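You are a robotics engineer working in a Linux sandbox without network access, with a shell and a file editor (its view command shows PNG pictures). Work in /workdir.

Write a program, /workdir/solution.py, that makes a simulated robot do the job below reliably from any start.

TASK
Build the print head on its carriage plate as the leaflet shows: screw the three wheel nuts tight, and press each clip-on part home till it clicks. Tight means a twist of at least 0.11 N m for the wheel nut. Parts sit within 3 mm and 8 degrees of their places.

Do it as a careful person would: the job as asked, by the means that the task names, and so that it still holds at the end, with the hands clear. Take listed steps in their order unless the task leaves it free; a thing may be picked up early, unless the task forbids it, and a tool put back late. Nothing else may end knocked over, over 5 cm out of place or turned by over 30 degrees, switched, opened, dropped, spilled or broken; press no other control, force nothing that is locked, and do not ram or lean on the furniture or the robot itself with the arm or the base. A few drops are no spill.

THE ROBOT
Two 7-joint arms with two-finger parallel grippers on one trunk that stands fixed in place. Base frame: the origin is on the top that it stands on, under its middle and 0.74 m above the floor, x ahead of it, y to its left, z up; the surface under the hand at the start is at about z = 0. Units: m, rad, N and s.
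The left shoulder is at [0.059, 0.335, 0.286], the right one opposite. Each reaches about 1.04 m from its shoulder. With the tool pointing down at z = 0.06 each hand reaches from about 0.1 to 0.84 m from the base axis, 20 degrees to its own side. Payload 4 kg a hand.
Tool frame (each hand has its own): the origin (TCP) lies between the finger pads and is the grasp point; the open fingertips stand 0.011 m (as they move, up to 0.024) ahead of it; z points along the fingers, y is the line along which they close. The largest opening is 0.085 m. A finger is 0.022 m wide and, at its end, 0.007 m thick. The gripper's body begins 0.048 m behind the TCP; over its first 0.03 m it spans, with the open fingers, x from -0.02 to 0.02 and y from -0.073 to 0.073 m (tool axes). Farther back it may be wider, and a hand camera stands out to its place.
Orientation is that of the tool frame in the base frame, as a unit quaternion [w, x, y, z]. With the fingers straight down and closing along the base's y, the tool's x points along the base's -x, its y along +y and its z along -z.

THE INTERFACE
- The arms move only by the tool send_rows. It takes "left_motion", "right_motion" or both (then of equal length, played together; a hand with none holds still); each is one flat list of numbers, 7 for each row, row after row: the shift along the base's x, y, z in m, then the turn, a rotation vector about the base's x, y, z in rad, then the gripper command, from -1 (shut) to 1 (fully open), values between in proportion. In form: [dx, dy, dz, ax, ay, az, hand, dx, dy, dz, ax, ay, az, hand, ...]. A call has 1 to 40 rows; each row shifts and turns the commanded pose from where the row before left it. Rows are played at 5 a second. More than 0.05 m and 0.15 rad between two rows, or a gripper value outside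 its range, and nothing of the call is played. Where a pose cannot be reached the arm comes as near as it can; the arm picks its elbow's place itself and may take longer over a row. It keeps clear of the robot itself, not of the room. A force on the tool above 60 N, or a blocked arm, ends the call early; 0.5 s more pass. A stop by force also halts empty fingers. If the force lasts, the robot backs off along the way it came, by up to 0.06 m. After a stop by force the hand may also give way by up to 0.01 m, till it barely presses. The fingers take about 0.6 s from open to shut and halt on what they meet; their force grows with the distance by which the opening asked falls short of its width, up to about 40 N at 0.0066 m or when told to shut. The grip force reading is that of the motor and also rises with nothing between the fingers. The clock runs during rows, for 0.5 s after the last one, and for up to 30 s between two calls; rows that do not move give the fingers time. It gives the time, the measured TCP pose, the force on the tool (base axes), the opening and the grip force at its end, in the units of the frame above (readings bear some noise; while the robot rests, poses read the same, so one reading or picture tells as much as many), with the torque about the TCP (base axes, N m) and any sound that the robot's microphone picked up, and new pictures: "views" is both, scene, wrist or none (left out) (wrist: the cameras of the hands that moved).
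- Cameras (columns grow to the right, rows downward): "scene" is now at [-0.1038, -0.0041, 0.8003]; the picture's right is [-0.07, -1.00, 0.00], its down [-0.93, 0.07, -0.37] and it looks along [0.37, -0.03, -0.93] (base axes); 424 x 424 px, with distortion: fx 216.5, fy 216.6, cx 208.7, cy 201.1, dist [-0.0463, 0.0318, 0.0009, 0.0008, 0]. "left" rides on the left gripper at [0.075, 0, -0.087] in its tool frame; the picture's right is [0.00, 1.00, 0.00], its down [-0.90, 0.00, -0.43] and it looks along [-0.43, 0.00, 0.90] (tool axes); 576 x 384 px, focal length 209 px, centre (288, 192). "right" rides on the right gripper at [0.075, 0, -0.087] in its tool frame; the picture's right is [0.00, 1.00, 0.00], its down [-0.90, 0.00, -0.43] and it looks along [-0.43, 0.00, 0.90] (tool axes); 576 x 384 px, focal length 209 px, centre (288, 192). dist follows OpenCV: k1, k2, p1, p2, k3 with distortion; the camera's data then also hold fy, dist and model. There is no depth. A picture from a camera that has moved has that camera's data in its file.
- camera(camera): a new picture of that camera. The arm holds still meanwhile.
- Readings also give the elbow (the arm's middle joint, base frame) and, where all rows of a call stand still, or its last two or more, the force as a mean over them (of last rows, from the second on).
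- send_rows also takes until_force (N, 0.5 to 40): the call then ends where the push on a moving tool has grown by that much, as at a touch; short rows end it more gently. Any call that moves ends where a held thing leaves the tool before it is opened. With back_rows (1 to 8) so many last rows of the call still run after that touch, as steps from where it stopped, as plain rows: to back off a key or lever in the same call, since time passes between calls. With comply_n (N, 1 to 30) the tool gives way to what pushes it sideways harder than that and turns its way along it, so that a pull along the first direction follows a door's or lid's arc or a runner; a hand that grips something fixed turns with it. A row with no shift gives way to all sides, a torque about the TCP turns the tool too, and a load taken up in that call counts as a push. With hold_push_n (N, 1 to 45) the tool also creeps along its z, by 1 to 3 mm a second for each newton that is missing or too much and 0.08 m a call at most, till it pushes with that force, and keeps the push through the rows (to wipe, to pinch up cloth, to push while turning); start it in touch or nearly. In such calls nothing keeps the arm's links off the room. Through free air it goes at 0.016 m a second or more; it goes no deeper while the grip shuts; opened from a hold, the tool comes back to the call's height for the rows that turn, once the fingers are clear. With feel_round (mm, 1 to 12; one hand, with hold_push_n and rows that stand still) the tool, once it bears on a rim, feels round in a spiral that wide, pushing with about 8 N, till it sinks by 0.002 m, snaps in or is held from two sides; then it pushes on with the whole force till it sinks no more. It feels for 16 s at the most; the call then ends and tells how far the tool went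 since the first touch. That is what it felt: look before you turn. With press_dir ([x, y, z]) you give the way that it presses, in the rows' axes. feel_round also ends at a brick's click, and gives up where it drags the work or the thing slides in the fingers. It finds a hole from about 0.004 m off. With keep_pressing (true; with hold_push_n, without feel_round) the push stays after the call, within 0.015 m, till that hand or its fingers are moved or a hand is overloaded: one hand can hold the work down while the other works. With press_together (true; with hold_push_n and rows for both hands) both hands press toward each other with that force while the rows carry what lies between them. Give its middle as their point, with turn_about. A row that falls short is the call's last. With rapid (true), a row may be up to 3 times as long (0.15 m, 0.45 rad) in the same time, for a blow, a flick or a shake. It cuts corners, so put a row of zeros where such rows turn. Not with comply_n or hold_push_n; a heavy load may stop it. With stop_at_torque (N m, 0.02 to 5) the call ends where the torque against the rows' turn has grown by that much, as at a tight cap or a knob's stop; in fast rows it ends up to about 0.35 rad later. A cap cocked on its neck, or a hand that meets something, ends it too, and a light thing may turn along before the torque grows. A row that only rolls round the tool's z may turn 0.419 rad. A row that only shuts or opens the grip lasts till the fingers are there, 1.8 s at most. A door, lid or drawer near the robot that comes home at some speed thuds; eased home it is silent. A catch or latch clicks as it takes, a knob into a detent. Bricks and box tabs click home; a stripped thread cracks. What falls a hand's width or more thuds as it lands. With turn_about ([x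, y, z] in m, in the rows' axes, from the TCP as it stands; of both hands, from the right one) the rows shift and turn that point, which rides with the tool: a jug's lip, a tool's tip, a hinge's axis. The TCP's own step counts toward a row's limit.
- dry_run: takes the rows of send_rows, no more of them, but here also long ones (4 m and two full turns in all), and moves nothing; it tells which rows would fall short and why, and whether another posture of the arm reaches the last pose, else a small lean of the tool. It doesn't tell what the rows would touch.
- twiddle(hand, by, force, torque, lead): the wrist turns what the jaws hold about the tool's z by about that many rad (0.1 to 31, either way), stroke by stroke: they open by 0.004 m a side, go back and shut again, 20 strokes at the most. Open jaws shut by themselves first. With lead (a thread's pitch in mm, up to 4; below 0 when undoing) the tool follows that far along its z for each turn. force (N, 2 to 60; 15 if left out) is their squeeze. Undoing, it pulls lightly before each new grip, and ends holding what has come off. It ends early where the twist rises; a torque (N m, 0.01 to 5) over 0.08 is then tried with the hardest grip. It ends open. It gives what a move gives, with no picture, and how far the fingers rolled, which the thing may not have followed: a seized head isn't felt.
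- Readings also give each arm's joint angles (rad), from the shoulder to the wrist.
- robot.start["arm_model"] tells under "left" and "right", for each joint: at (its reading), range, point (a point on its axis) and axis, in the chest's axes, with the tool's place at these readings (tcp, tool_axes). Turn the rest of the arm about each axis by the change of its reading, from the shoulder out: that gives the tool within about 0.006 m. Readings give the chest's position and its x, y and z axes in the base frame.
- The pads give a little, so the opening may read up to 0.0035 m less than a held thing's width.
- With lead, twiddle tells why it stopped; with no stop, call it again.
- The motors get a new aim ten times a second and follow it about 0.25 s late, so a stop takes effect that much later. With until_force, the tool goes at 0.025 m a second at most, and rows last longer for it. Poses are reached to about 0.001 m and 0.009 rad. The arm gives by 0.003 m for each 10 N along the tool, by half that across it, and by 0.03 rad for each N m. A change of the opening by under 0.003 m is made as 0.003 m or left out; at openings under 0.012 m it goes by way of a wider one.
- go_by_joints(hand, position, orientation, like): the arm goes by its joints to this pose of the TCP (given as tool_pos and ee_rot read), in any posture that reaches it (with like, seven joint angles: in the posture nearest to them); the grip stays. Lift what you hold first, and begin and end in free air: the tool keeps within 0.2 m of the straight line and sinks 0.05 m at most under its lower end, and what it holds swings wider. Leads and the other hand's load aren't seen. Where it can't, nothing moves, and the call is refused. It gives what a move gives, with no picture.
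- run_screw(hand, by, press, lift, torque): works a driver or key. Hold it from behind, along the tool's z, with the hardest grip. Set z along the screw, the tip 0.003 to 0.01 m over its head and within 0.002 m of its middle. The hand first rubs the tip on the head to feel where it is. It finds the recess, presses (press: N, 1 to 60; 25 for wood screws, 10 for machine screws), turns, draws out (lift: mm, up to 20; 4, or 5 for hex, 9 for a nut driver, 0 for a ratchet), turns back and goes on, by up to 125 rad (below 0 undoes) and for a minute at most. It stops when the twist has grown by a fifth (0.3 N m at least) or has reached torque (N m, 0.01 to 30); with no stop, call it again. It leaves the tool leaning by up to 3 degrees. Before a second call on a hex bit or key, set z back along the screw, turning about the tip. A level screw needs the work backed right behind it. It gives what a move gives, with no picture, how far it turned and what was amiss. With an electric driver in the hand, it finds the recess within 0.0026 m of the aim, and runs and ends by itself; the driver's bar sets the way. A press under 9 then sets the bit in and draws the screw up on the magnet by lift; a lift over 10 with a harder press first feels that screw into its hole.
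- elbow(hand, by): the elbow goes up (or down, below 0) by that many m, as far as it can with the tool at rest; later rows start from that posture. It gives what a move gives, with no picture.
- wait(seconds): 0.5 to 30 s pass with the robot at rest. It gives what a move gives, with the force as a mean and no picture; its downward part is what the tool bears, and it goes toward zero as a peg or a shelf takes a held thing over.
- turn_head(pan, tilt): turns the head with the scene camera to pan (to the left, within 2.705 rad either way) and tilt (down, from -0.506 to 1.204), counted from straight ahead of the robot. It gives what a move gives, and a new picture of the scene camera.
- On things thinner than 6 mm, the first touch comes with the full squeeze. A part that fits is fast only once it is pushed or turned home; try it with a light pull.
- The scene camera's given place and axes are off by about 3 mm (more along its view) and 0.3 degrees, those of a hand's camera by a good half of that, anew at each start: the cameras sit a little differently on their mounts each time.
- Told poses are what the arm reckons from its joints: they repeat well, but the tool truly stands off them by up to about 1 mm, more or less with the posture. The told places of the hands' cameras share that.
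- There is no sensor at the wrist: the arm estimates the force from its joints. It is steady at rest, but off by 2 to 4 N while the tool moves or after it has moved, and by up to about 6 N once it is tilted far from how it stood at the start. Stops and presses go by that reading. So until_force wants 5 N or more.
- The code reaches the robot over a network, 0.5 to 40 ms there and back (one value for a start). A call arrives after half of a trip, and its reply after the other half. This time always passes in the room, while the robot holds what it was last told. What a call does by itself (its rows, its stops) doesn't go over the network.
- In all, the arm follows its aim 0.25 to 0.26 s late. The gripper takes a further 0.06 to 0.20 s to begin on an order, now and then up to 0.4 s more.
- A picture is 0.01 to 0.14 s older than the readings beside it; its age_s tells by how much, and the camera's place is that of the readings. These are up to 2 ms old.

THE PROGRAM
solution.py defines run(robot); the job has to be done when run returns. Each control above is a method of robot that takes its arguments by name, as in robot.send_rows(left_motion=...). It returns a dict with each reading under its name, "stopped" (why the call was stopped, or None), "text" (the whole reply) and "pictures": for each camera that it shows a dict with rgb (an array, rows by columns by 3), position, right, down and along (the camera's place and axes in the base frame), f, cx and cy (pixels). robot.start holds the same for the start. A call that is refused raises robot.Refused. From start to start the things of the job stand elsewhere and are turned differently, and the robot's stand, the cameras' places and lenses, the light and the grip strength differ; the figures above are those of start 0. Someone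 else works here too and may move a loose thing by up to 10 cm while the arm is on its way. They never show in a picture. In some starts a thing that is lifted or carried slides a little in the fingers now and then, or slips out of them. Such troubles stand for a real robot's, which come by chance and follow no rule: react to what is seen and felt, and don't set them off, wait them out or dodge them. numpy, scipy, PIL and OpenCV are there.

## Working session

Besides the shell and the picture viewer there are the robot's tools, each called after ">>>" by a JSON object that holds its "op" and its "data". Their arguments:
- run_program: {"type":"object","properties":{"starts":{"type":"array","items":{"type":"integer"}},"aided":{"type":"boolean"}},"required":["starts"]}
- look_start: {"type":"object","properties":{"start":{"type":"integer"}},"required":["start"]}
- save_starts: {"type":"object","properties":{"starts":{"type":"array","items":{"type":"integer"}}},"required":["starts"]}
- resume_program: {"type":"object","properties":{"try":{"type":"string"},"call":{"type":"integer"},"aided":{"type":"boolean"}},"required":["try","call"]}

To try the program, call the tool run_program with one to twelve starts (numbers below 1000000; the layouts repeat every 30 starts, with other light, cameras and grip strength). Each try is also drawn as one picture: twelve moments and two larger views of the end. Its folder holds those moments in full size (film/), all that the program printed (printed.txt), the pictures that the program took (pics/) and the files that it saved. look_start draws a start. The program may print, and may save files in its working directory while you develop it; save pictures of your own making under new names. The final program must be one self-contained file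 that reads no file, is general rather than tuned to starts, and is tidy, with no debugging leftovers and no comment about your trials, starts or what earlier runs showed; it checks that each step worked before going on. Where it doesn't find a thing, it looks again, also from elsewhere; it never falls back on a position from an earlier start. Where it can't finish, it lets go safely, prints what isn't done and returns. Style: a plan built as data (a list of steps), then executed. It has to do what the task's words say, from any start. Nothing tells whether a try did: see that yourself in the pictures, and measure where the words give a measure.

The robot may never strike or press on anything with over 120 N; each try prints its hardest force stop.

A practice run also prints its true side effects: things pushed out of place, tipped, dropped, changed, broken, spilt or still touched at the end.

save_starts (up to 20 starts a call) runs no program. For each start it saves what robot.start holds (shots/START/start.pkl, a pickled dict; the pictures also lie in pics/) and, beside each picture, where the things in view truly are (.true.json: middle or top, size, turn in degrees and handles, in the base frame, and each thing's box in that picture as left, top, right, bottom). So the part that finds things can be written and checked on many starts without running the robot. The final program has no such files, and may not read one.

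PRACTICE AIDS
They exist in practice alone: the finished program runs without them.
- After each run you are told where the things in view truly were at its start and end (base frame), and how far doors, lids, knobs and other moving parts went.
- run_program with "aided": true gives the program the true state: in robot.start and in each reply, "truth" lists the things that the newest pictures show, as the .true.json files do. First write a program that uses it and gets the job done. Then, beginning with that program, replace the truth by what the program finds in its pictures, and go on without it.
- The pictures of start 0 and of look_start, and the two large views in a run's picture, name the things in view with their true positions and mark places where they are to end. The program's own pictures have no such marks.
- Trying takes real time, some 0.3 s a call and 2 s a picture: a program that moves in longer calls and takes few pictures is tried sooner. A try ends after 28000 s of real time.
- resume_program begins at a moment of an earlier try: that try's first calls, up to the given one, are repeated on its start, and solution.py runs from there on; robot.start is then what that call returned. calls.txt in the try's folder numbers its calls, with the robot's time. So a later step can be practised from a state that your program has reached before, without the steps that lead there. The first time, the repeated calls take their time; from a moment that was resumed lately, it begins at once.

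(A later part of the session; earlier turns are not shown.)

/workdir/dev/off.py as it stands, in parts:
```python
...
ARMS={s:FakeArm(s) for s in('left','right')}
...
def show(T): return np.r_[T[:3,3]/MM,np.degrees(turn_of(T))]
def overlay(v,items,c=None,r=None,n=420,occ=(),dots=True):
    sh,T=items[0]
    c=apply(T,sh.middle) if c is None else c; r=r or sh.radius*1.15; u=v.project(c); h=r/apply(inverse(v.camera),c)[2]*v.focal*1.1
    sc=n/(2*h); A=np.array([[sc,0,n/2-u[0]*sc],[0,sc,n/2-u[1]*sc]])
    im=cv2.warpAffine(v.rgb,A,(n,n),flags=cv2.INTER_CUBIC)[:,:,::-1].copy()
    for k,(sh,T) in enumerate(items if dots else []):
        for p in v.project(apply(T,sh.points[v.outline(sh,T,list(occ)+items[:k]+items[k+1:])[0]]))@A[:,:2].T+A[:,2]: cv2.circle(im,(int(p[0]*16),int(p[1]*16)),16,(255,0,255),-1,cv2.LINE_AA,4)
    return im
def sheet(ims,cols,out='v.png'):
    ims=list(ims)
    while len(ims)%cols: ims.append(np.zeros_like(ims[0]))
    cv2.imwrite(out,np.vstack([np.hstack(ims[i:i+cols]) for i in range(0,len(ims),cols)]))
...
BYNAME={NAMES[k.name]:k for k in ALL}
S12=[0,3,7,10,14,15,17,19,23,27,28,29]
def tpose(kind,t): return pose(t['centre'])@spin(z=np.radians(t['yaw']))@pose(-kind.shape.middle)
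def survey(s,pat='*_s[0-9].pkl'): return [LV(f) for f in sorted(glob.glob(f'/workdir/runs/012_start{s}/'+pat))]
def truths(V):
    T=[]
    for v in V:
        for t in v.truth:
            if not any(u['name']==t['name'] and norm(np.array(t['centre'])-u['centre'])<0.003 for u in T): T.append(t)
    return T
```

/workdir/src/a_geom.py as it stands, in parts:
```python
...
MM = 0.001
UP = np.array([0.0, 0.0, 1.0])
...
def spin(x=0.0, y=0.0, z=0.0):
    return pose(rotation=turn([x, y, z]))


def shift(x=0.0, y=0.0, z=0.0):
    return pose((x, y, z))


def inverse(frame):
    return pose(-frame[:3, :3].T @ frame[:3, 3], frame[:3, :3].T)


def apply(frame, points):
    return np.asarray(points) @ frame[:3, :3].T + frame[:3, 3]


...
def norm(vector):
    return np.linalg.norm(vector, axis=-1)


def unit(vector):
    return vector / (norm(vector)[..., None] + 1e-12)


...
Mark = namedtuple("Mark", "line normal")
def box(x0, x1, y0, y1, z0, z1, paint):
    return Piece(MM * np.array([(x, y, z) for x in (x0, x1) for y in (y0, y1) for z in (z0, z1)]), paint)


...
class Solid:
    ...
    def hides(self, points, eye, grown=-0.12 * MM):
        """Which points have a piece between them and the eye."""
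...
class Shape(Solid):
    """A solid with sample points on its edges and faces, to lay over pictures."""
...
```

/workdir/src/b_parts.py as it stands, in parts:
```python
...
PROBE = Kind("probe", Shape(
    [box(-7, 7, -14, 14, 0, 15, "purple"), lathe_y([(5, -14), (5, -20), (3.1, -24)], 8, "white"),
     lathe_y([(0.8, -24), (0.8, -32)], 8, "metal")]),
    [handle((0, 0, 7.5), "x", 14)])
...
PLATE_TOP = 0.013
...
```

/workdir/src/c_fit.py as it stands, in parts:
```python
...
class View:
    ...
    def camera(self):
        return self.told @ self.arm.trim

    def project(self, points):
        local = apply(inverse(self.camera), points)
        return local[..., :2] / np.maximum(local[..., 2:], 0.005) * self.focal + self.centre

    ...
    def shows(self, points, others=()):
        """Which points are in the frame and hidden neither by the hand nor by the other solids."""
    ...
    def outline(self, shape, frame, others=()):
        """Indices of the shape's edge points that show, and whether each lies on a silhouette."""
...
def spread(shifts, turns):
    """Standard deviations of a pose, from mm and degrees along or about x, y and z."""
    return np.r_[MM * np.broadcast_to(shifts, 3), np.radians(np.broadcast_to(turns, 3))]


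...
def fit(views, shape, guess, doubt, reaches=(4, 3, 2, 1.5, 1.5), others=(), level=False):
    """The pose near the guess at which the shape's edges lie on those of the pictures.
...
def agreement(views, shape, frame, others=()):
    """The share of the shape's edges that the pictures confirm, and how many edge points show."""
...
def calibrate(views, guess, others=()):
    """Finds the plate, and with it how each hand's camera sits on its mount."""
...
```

View /workdir/v.png

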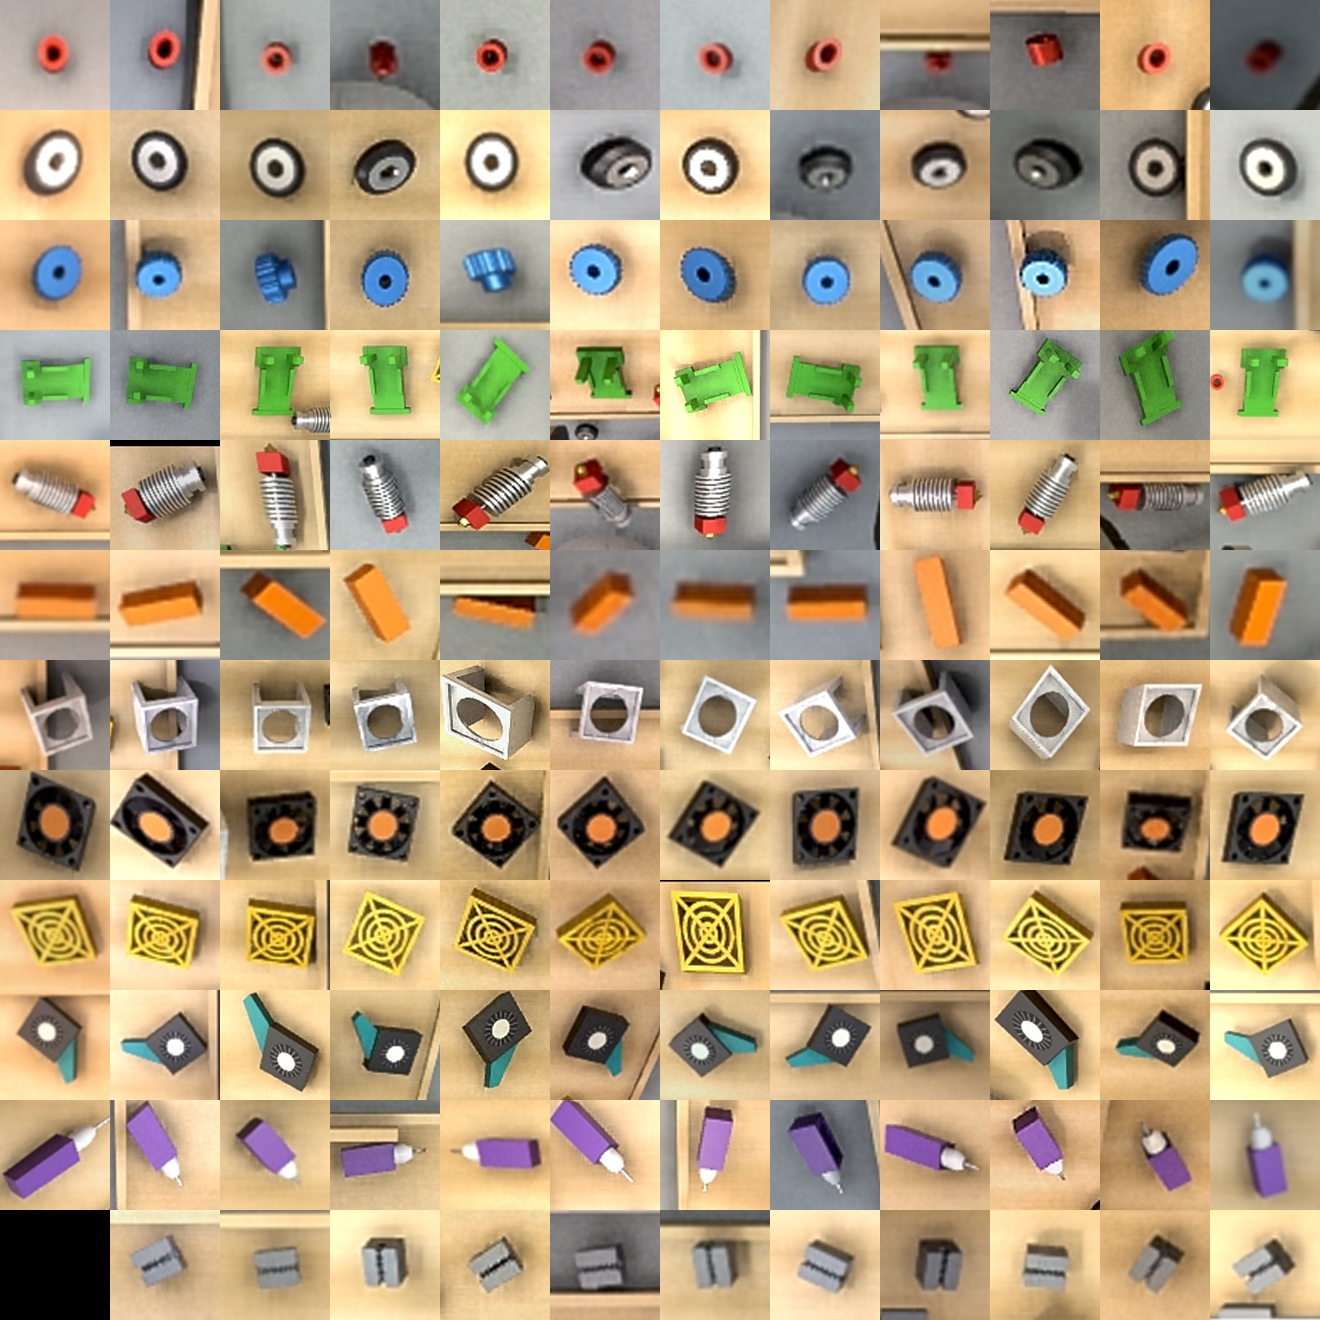

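```bash
cd /workdir && cat > dev/b3.py <<'E'
exec(open('dev/off.py').read())
import collections
D=collections.defaultdict(list)
for s in S12:
    V=survey(s); T=truths(V); G={}
    for side in ARMS:
        px=np.concatenate([v.rgb[:220:4,::4].reshape(-1,3) for v in V if v.arm.side==side]).astype(float)
        m=px.max(1); ok=((m-px.min(1))<0.22*m)&(m>60)&(m<235); G[side]=np.median(px[ok],0)
    print(s,G['left'],G['right'])
    for v in V:
        g=G[v.arm.side]; hsv=cv2.cvtColor((v.image/g).astype(np.float32),cv2.COLOR_RGB2HSV)
        for t in T:
            k=BYNAME.get(t['name'])
            if t['name']=='print head project board':
                p=np.array(t['centre'])+np.c_[np.random.uniform(-.12,.12,200),np.random.choice([-1,1],200)*np.random.uniform(.1,.34,200),np.zeros(200)]; p[:,2]=0.009
                p=p[v.shows(p)]
                if len(p): u=v.project(p).round().astype(int); D['wood'].append(hsv[u[:,1],u[:,0]])
            if k is None or t['tilt']>5: continue
            X=tpose(k,t); sh=k.shape
            if norm(v.camera[:3,3]-X[:3,3])>0.4 or not v.shows(apply(X,sh.corners)).all(): continue
            X=fit([v],sh,X,spread((2,2,.1),(.1,.1,3)))
            eye=apply(inverse(X),v.camera[:3,3]); ok=((unit(eye-sh.skin)*sh.skin_normal).sum(1)>0.3)&~sh.hides(sh.skin,eye)
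            u=v.project(apply(X,sh.skin)).round().astype(int); e=v.project(apply(X,sh.points[v.outline(sh,X)[0]]))
            ok&=norm(u[:,None]-e[None]).min(1)>1.2
            for p in set(sh.paints):
                for top in (0,1):
                    o=ok&(sh.paints[sh.skin_owner]==p)&((sh.skin_normal[:,2]>0.6)==top); D[k.name,str(p),top].append(hsv[u[o,1],u[o,0]])
for k in sorted(D,key=str):
    a=np.concatenate(D[k])
    if len(a)<20: continue
    h=(a[:,0]+30)%360-30; q=[3,15,50,85,97]
    print(str(k).ljust(26),np.percentile(h,q).round(0),np.percentile(a[:,1],q),np.percentile(a[:,2],q))
V=survey(19); T=truths(V); ims=[]
for t in T:
    if t['name']=='bed probe':
        print(t); X=tpose(PROBE,t)
        ims+=[overlay(v,[(PROBE.shape,X)],n=260,dots=False) for v in V if v.shows(X[None,:3,3]).all()][:5]
for f in sorted(glob.glob('runs/007_start22/*.pkl')): print(os.path.basename(f)[:-4],end=' ') if 'v0' in f else 0
sheet(ims,5)
E
python3 dev/b3.py
```

```text
0 [161. 164. 165.] [163. 152. 144.]
3 [156. 158. 161.] [151. 152. 159.]
7 [145. 148. 146.] [149. 151. 145.]
10 [145. 149. 148.] [153. 160. 161.]
14 [186. 186. 176.] [144. 146. 137.]
15 [151. 151. 152.] [149. 145. 145.]
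17 [176. 172. 163.] [135. 139. 138.]
19 [137. 143. 148.] [143. 148. 153.]
23 [158. 157. 160.] [143. 141. 141.]
27 [159. 154. 153.] [159. 161. 156.]
28 [146. 140. 131.] [139. 134. 125.]
29 [144. 150. 152.] [161. 163. 157.]
('belt grip', 'grey', 0)   [15. 23. 28. 32. 35.] [0.09 0.16 0.26 0.39 0.49] [0.35 0.43 0.52 0.66 1.22]
('belt grip', 'grey', 1)   [-17.  16. 247. 285. 322.] [0.01 0.02 0.03 0.06 0.15] [0.75 0.98 1.11 1.22 1.34]
('blower', 'black', 0)     [ 9. 21. 31. 35. 36.] [0.49 0.59 0.78 0.95 0.99] [0.12 0.17 0.24 0.35 0.45]
('blower', 'black', 1)     [-24. -10.  14. 245. 322.] [0.02 0.04 0.06 0.11 0.29] [0.29 0.36 0.51 0.72 1.71]
('blower', 'teal', 0)      [ 68.  99. 151. 173. 176.] [0.24 0.3  0.39 0.59 0.67] [0.28 0.33 0.44 0.56 0.63]
('blower', 'teal', 1)      [176. 180. 182. 183. 183.] [0.37 0.44 0.53 0.68 0.72] [0.76 0.9  1.04 1.19 1.26]
('clamp', 'orange', 0)     [20. 23. 25. 28. 39.] [0.25 0.83 0.94 0.99 1.  ] [0.53 0.64 0.83 1.01 1.54]
('clamp', 'orange', 1)     [27. 28. 30. 32. 33.] [0.58 0.67 0.8  0.95 0.99] [1.49 1.52 1.6  1.68 1.77]
('fan', 'black', 0)        [14. 23. 30. 33. 35.] [0.45 0.56 0.75 0.93 0.99] [0.12 0.17 0.25 0.41 0.62]
('fan', 'black', 1)        [-17.   2.  21.  30. 291.] [0.05 0.1  0.34 0.7  0.86] [0.02 0.1  0.32 0.75 1.65]
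('guard', 'yellow', 0)     [37. 39. 41. 44. 48.] [0.57 0.81 0.93 0.98 1.  ] [0.63 0.71 0.84 1.04 1.45]
('guard', 'yellow', 1)     [40. 43. 46. 50. 53.] [0.51 0.61 0.75 0.88 0.95] [0.66 0.95 1.29 1.52 1.65]
('hot end', 'metal', 0)    [ -4.  18.  31.  37. 239.] [0.01 0.05 0.28 0.42 0.71] [0.25 0.49 0.75 0.93 1.17]
('hot end', 'metal', 1)    [-20.   3.  28. 252. 318.] [0.01 0.02 0.04 0.14 0.29] [0.6  0.74 1.01 1.36 1.58]
('hot end', 'red', 0)      [-0.  2.  6.  9. 15.] [0.62 0.83 0.94 0.99 1.  ] [0.45 0.58 0.74 0.9  1.24]
('hot end', 'red', 1)      [2. 3. 3. 5. 9.] [0.54 0.67 0.72 0.76 0.78] [1.18 1.28 1.43 1.58 1.68]
('nut', 'blue', 0)         [ 32. 204. 209. 215. 224.] [0.04 0.18 0.42 0.59 0.67] [0.37 0.43 0.52 0.63 0.91]
('nut', 'blue', 1)         [198. 209. 214. 217. 226.] [0.24 0.44 0.62 0.69 0.88] [0.47 0.96 1.29 1.56 1.71]
('probe', 'purple', 0)     [-26. 284. 299. 316. 327.] [0.34 0.42 0.48 0.54 0.6 ] [0.33 0.37 0.46 0.6  0.74]
('probe', 'purple', 1)     [271. 272. 274. 275. 282.] [0.37 0.41 0.49 0.53 0.56] [0.93 1.06 1.16 1.32 1.43]
('probe', 'white', 0)      [ 3. 15. 23. 26. 28.] [0.04 0.07 0.1  0.14 0.17] [0.91 1.01 1.28 1.45 1.52]
('probe', 'white', 1)      [-23.  -7.  17. 258. 321.] [0.01 0.02 0.04 0.06 0.11] [1.16 1.37 1.54 1.71 1.81]
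('saddle', 'green', 0)     [ 53.  75.  94. 104. 110.] [0.38 0.56 0.82 0.93 0.98] [0.4  0.48 0.62 0.79 0.98]
('saddle', 'green', 1)     [ 87. 101. 104. 106. 108.] [0.42 0.54 0.65 0.72 0.78] [0.71 0.87 1.07 1.27 1.45]
('shroud', 'white', 0)     [19. 23. 27. 30. 33.] [0.08 0.11 0.18 0.24 0.31] [0.6  0.85 1.1  1.33 1.45]
('shroud', 'white', 1)     [-23.   3.  31. 272. 322.] [0.02 0.02 0.08 0.34 0.42] [0.54 0.68 1.2  1.55 1.72]
('spacer', 'red', 0)       [-1.  3.  9. 13. 21.] [0.53 0.81 0.94 0.99 1.  ] [0.37 0.59 0.79 0.95 1.12]
('spacer', 'red', 1)       [ 0.  2.  5.  9. 15.] [0.54 0.73 0.91 0.98 1.  ] [0.34 0.47 0.66 0.99 1.56]
('wheel', 'black', 0)      [12. 22. 30. 34. 36.] [0.21 0.57 0.76 0.9  0.97] [0.13 0.17 0.24 0.39 0.6 ]
('wheel', 'black', 1)      [ -4.  18.  27.  73. 264.] [0.02 0.04 0.09 0.21 0.49] [0.23 0.37 1.03 1.57 1.82]
wood                       [24. 33. 34. 43. 96.] [0.12 0.29 0.37 0.42 0.69] [0.61 1.25 1.53 1.69 1.78]
{'name': 'bed probe', 'centre': [0.299, 0.445, 0.007], 'size': [0.014, 0.046, 0.015], 'yaw': 110.0, 'tilt': 90, 'foot_top_z': [0.0, 0.014]}
blower_v0 clamp_v0 end_v0 fan_v0 grip_v0 guard_v0 nut_v0 probe_v0 saddle_v0 shroud_v0 spacer_v0 wheel_v0 
```

View /workdir/v.png

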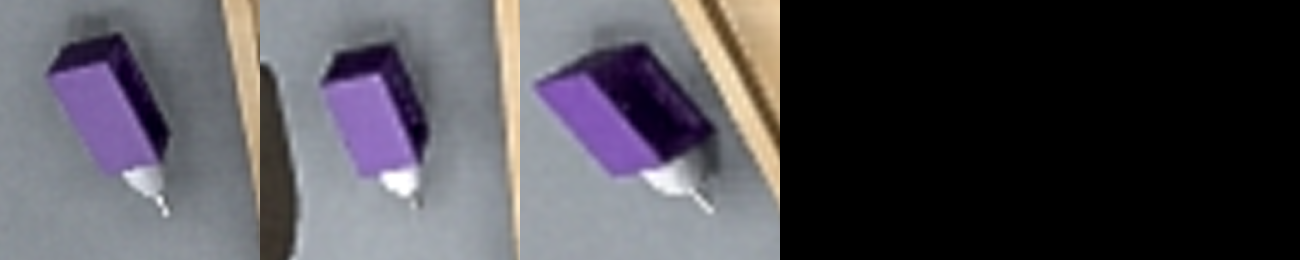

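```bash
cd /workdir && cat dev/crop.py dev/vis0.py | head -50; python3 - <<'E'
import pickle
d=pickle.load(open('/workdir/runs/007_start22/probe_v0.pkl','rb')); print(type(d), d.keys() if hasattr(d,'keys') else len(d))
E
```

```text
import sys,pickle,cv2,numpy as np
def proj(c,X):
    X=np.asarray(X,float)-c['position']; z=X@c['along']
    return np.stack([X@c['right']/z*c['f']+c['cx'],X@c['down']/z*c['f']+c['cy']],-1)
def crop(c,X,r=0.04,n=420):
    # virtual camera aimed at X
    X=np.asarray(X,float); a=X-c['position']; d=np.linalg.norm(a); a/=d
    rt=-(c['right']-a*(a@c['right'])); rt/=np.linalg.norm(rt); dn=np.cross(a,rt)
    g=(np.arange(n)-(n-1)/2)/n*2*r
    P=X+g[None,:,None]*rt+g[:,None,None]*dn
    uv=proj(c,P).astype('f4')
    return cv2.remap(c['rgb'],uv[...,0],uv[...,1],cv2.INTER_CUBIC)[:,:,::-1].copy()
def sheet(ims,cols,out):
    while len(ims)%cols: ims.append(np.zeros_like(ims[0]))
    cv2.imwrite(out,np.vstack([np.hstack(ims[i:i+cols]) for i in range(0,len(ims),cols)]))
def L(f): return pickle.load(open(f,'rb'))
exec(open('/workdir/src/a_geom.py').read())
import pickle
MOUNT=pose((0.075,0,-0.087),np.array([[0,1,0],[-0.9026,0,-0.4305],[-0.4305,0,0.9026]]).T)
def fingertip(w): return np.sqrt(0.05715**2-(w/2-0.0049)**2)-0.032
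def gripper(w):
    t=fingertip(w)/MM; h=w/2/MM
    P=[box(-40,40,-45,45,-140,-55,'g')]
    for s in(1,-1):
        P+=[box(-11,11,s*h,s*(h+7),t-38,t,'g'),box(-8,8,s*(h+7),s*(h+14),t-40,t-6,'g'),
            Piece(MM*np.array([(x,s*y,z) for x in(-20,20) for y,z in((h,t-40),(h+30,t-42),(h+30,t-52),(62,-65),(5,-60))]),'g')]
    return Solid(P)
class View:
    def __init__(s,d,hand,mount=None):
        s.cam0=pose(d['position'],Rotation.from_matrix(np.array([d['right'],d['down'],d['along']]).T).as_matrix())
        s.f=d['f']; s.c=np.array([d['cx'],d['cy']])-0.5; s.rgb=d['rgb']; s.img=cv2.GaussianBlur(d['rgb'].astype('f4'),(0,0),0.6)
        s.tool=s.cam0@inverse(MOUNT); s.tool[:3,3]=d['read'][hand+'_tool_pos']; s.grip=gripper(d['read'][hand+'_grip_width']); s.mount=MOUNT if mount is None else mount; s.d=d
        s.extra=np.eye(4)
    @property
    def cam(s): return s.tool@s.mount@s.extra
    def proj(s,X):
        Y=apply(inverse(s.cam),X); return Y[...,:2]/Y[...,2:]*s.f+s.c
    def samp(s,uv,img=None):
        uv=uv.astype('f4'); return cv2.remap(s.img if img is None else img,uv[...,0],uv[...,1],cv2.INTER_LINEAR,borderMode=cv2.BORDER_REPLICATE)
def visible(v,sh,T,occ=()):
    eye=apply(inverse(T),v.cam[:3,3]); to=unit(eye-sh.points)
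    a,b=(sh.left*to).sum(1),(sh.right*to).sum(1)
    idx=np.flatnonzero(np.where(sh.rounded,(a>0)!=(b>0),np.maximum(a,b)>0.05))
    X=apply(T,sh.points[idx]); uv=v.proj(X); ok=(uv>4).all(1)&(uv<[571,379]).all(1)&(apply(inverse(v.cam),X)[:,2]>0.02)
    idx=idx[ok]; idx=idx[~sh.hides(sh.points[idx],eye)]
    for so,To in [(v.grip,v.tool)]+list(occ):
        M=inverse(To); idx=idx[~so.hides(apply(M@T,sh.points[idx]),apply(M,v.cam[:3,3]),0.0008)]
    return idx
def measure(v,sh,T,rng,occ=()):
    idx=visible(v,sh,T,occ); X=apply(T,sh.points[idx]); uv=v.proj(X)
<class 'dict'> dict_keys(['position', 'right', 'down', 'along', 'f', 'cx', 'cy', 'age_s', 'rgb', 'read'])
```

```bash
cd /workdir && cat > dev/b4.py <<'E'
exec(open('dev/off.py').read())
ims=[]
for n in ['probe','clamp','grip','guard','fan','blower','saddle','hot_end']:
    fs=sorted(glob.glob(f'runs/007_start22/*{n.split("_")[-1]}_v[0-5].pkl'))
    if n=='fan': fs=[f for f in fs if 'guard' not in f]
    for f in fs[:6:2]:
        c=pickle.load(open(f,'rb')); r=c['read']; 
        hs=[h for h in('left','right') if norm(np.array(r[h+'_tool_pos'])-c['position'])>0.118 or norm(np.array(r[h+'_tool_pos'])-c['position'])<0.112]
        X=np.array(r[hs[0]+'_tool_pos']); a=X-c['position']; a=unit(a); rt=unit(-(c['right']-a*(a@c['right']))); dn=np.cross(a,rt)
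        g=(np.arange(270)-134.5)/270*0.075; P=X+g[None,:,None]*rt+g[:,None,None]*dn-c['position']; z=P@c['along']
        im=cv2.remap(c['rgb'],(P@c['right']/z*c['f']+c['cx']).astype('f4'),(P@c['down']/z*c['f']+c['cy']).astype('f4'),cv2.INTER_CUBIC)[:,:,::-1]
        ims.append((255*(im/255.)**0.7).astype('u1'))
sheet(ims,6)
E
python3 dev/b4.py
```

```text
(no output)
```

View /workdir/v.png

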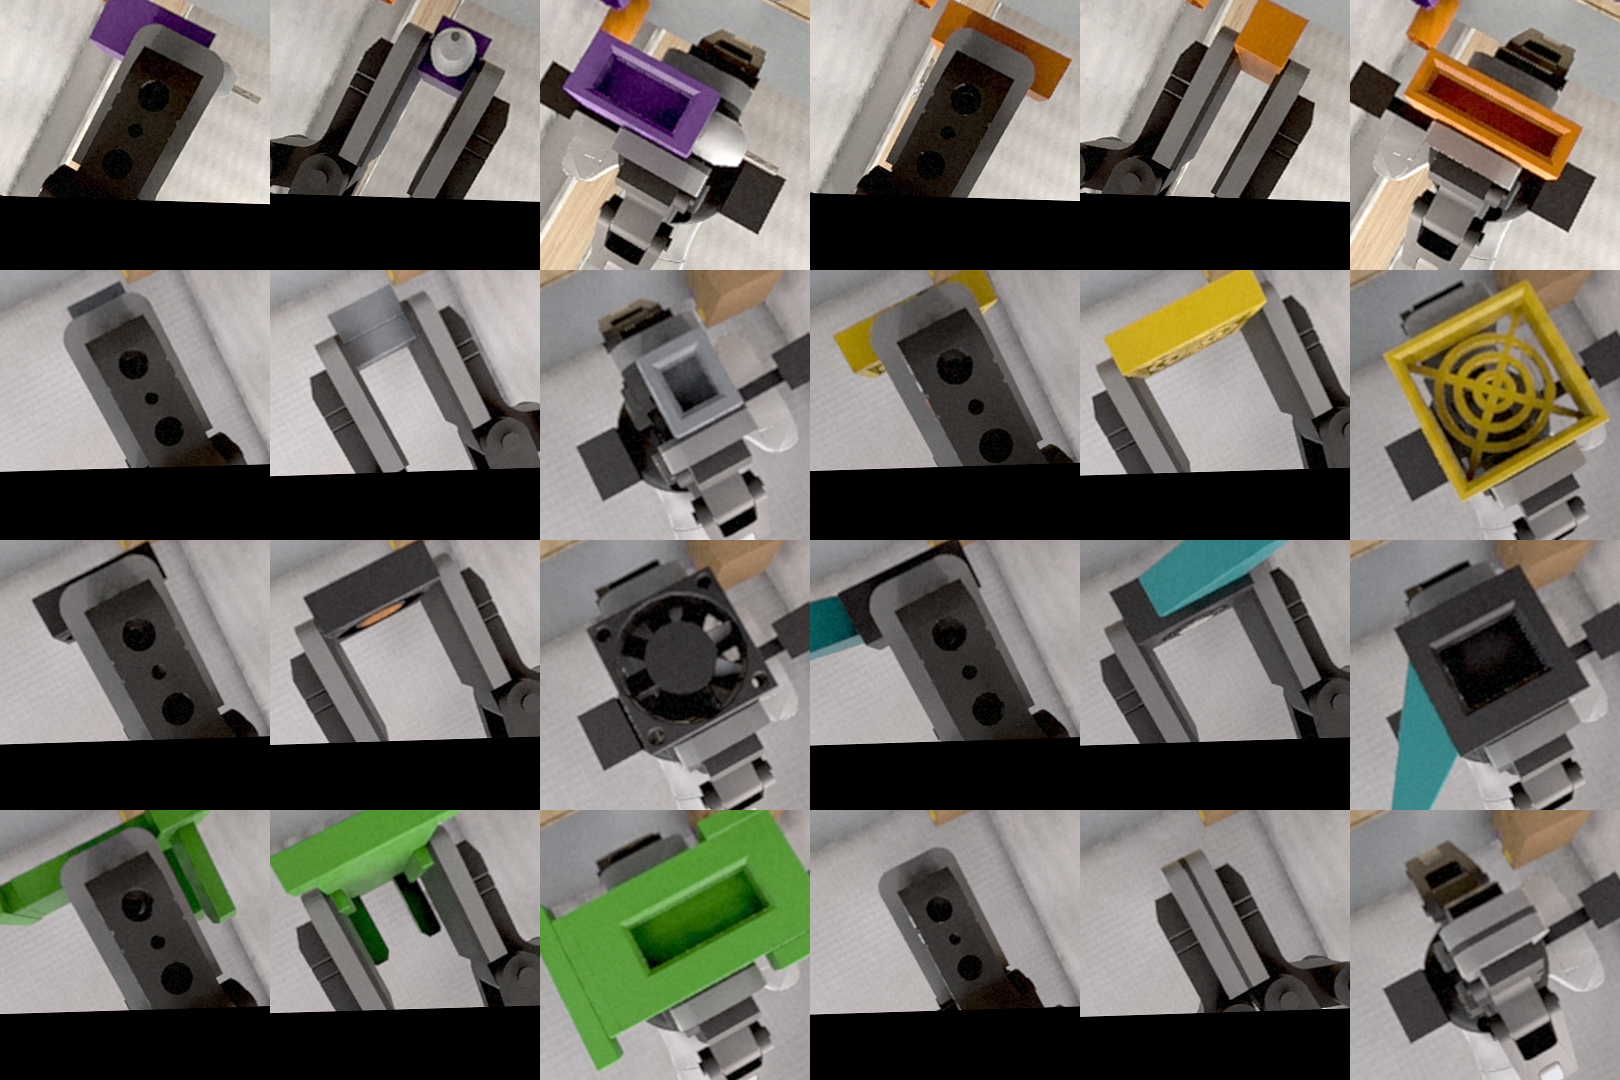

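```bash
cd /workdir
cat > dev/b5.py <<'E'
exec(open('dev/off.py').read())
# height of the rim and of the sign, by fitting a box of the rim at several heights
for s in (7,10,27):
    V=survey(s,'*.pkl'); T=truths(V); t=[t for t in T if t['name']=='carriage plate'][0]
    for a in ARMS.values(): a.trim=np.eye(4)
    P={}
    for side in ARMS:
        W=[v for v in V if v.arm.side==side][5:]
        if W: P[side]=calibrate(W,shift(*t['centre'][:2],PLATE_TOP)@spin(z=-np.pi/2))
    if len(P)<2: continue
    p=P['left']
    for nm,line in [('near outer',[(-300,-111),(300,-111)]),('near inner',[(-300,-105),(300,-105)]),('far outer',[(-200,169),(300,169)]),('far inner',[(-200,163),(300,163)]),('left outer',[(-360,-90),(-360,140)]),('right outer',[(360,-90),(360,140)])]:
        sh=Shape([box(0,.1,0,.1,-50,-49,'x')],[Mark(MM*np.array([(*q,0) for q in line]),UP)],3*MM)
        F=fit(V,sh,p,spread((2,2,2),0.01),(3,2,2,1.5)); print(s,nm,show(inverse(p)@F)[:3],agreement(V,sh,F))
E
python3 dev/b5.py
```

```text
7 near outer [-0.02  0.98 -0.03] (np.float64(0.6926946617539914), 1989)
7 near inner [ 0.    0.9  -0.14] (np.float64(0.6835184013248011), 2005)
7 far outer [-0.    0.4   0.07] (np.float64(0.7330217542354126), 1131)
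7 far inner [ 0.01  0.74 -0.4 ] (np.float64(0.6588544406629787), 1168)
7 left outer [0.25 0.01 0.03] (np.float64(0.6240515400037691), 397)
7 right outer [-0.06 -0.   -0.62] (np.float64(0.553480008732364), 396)
```

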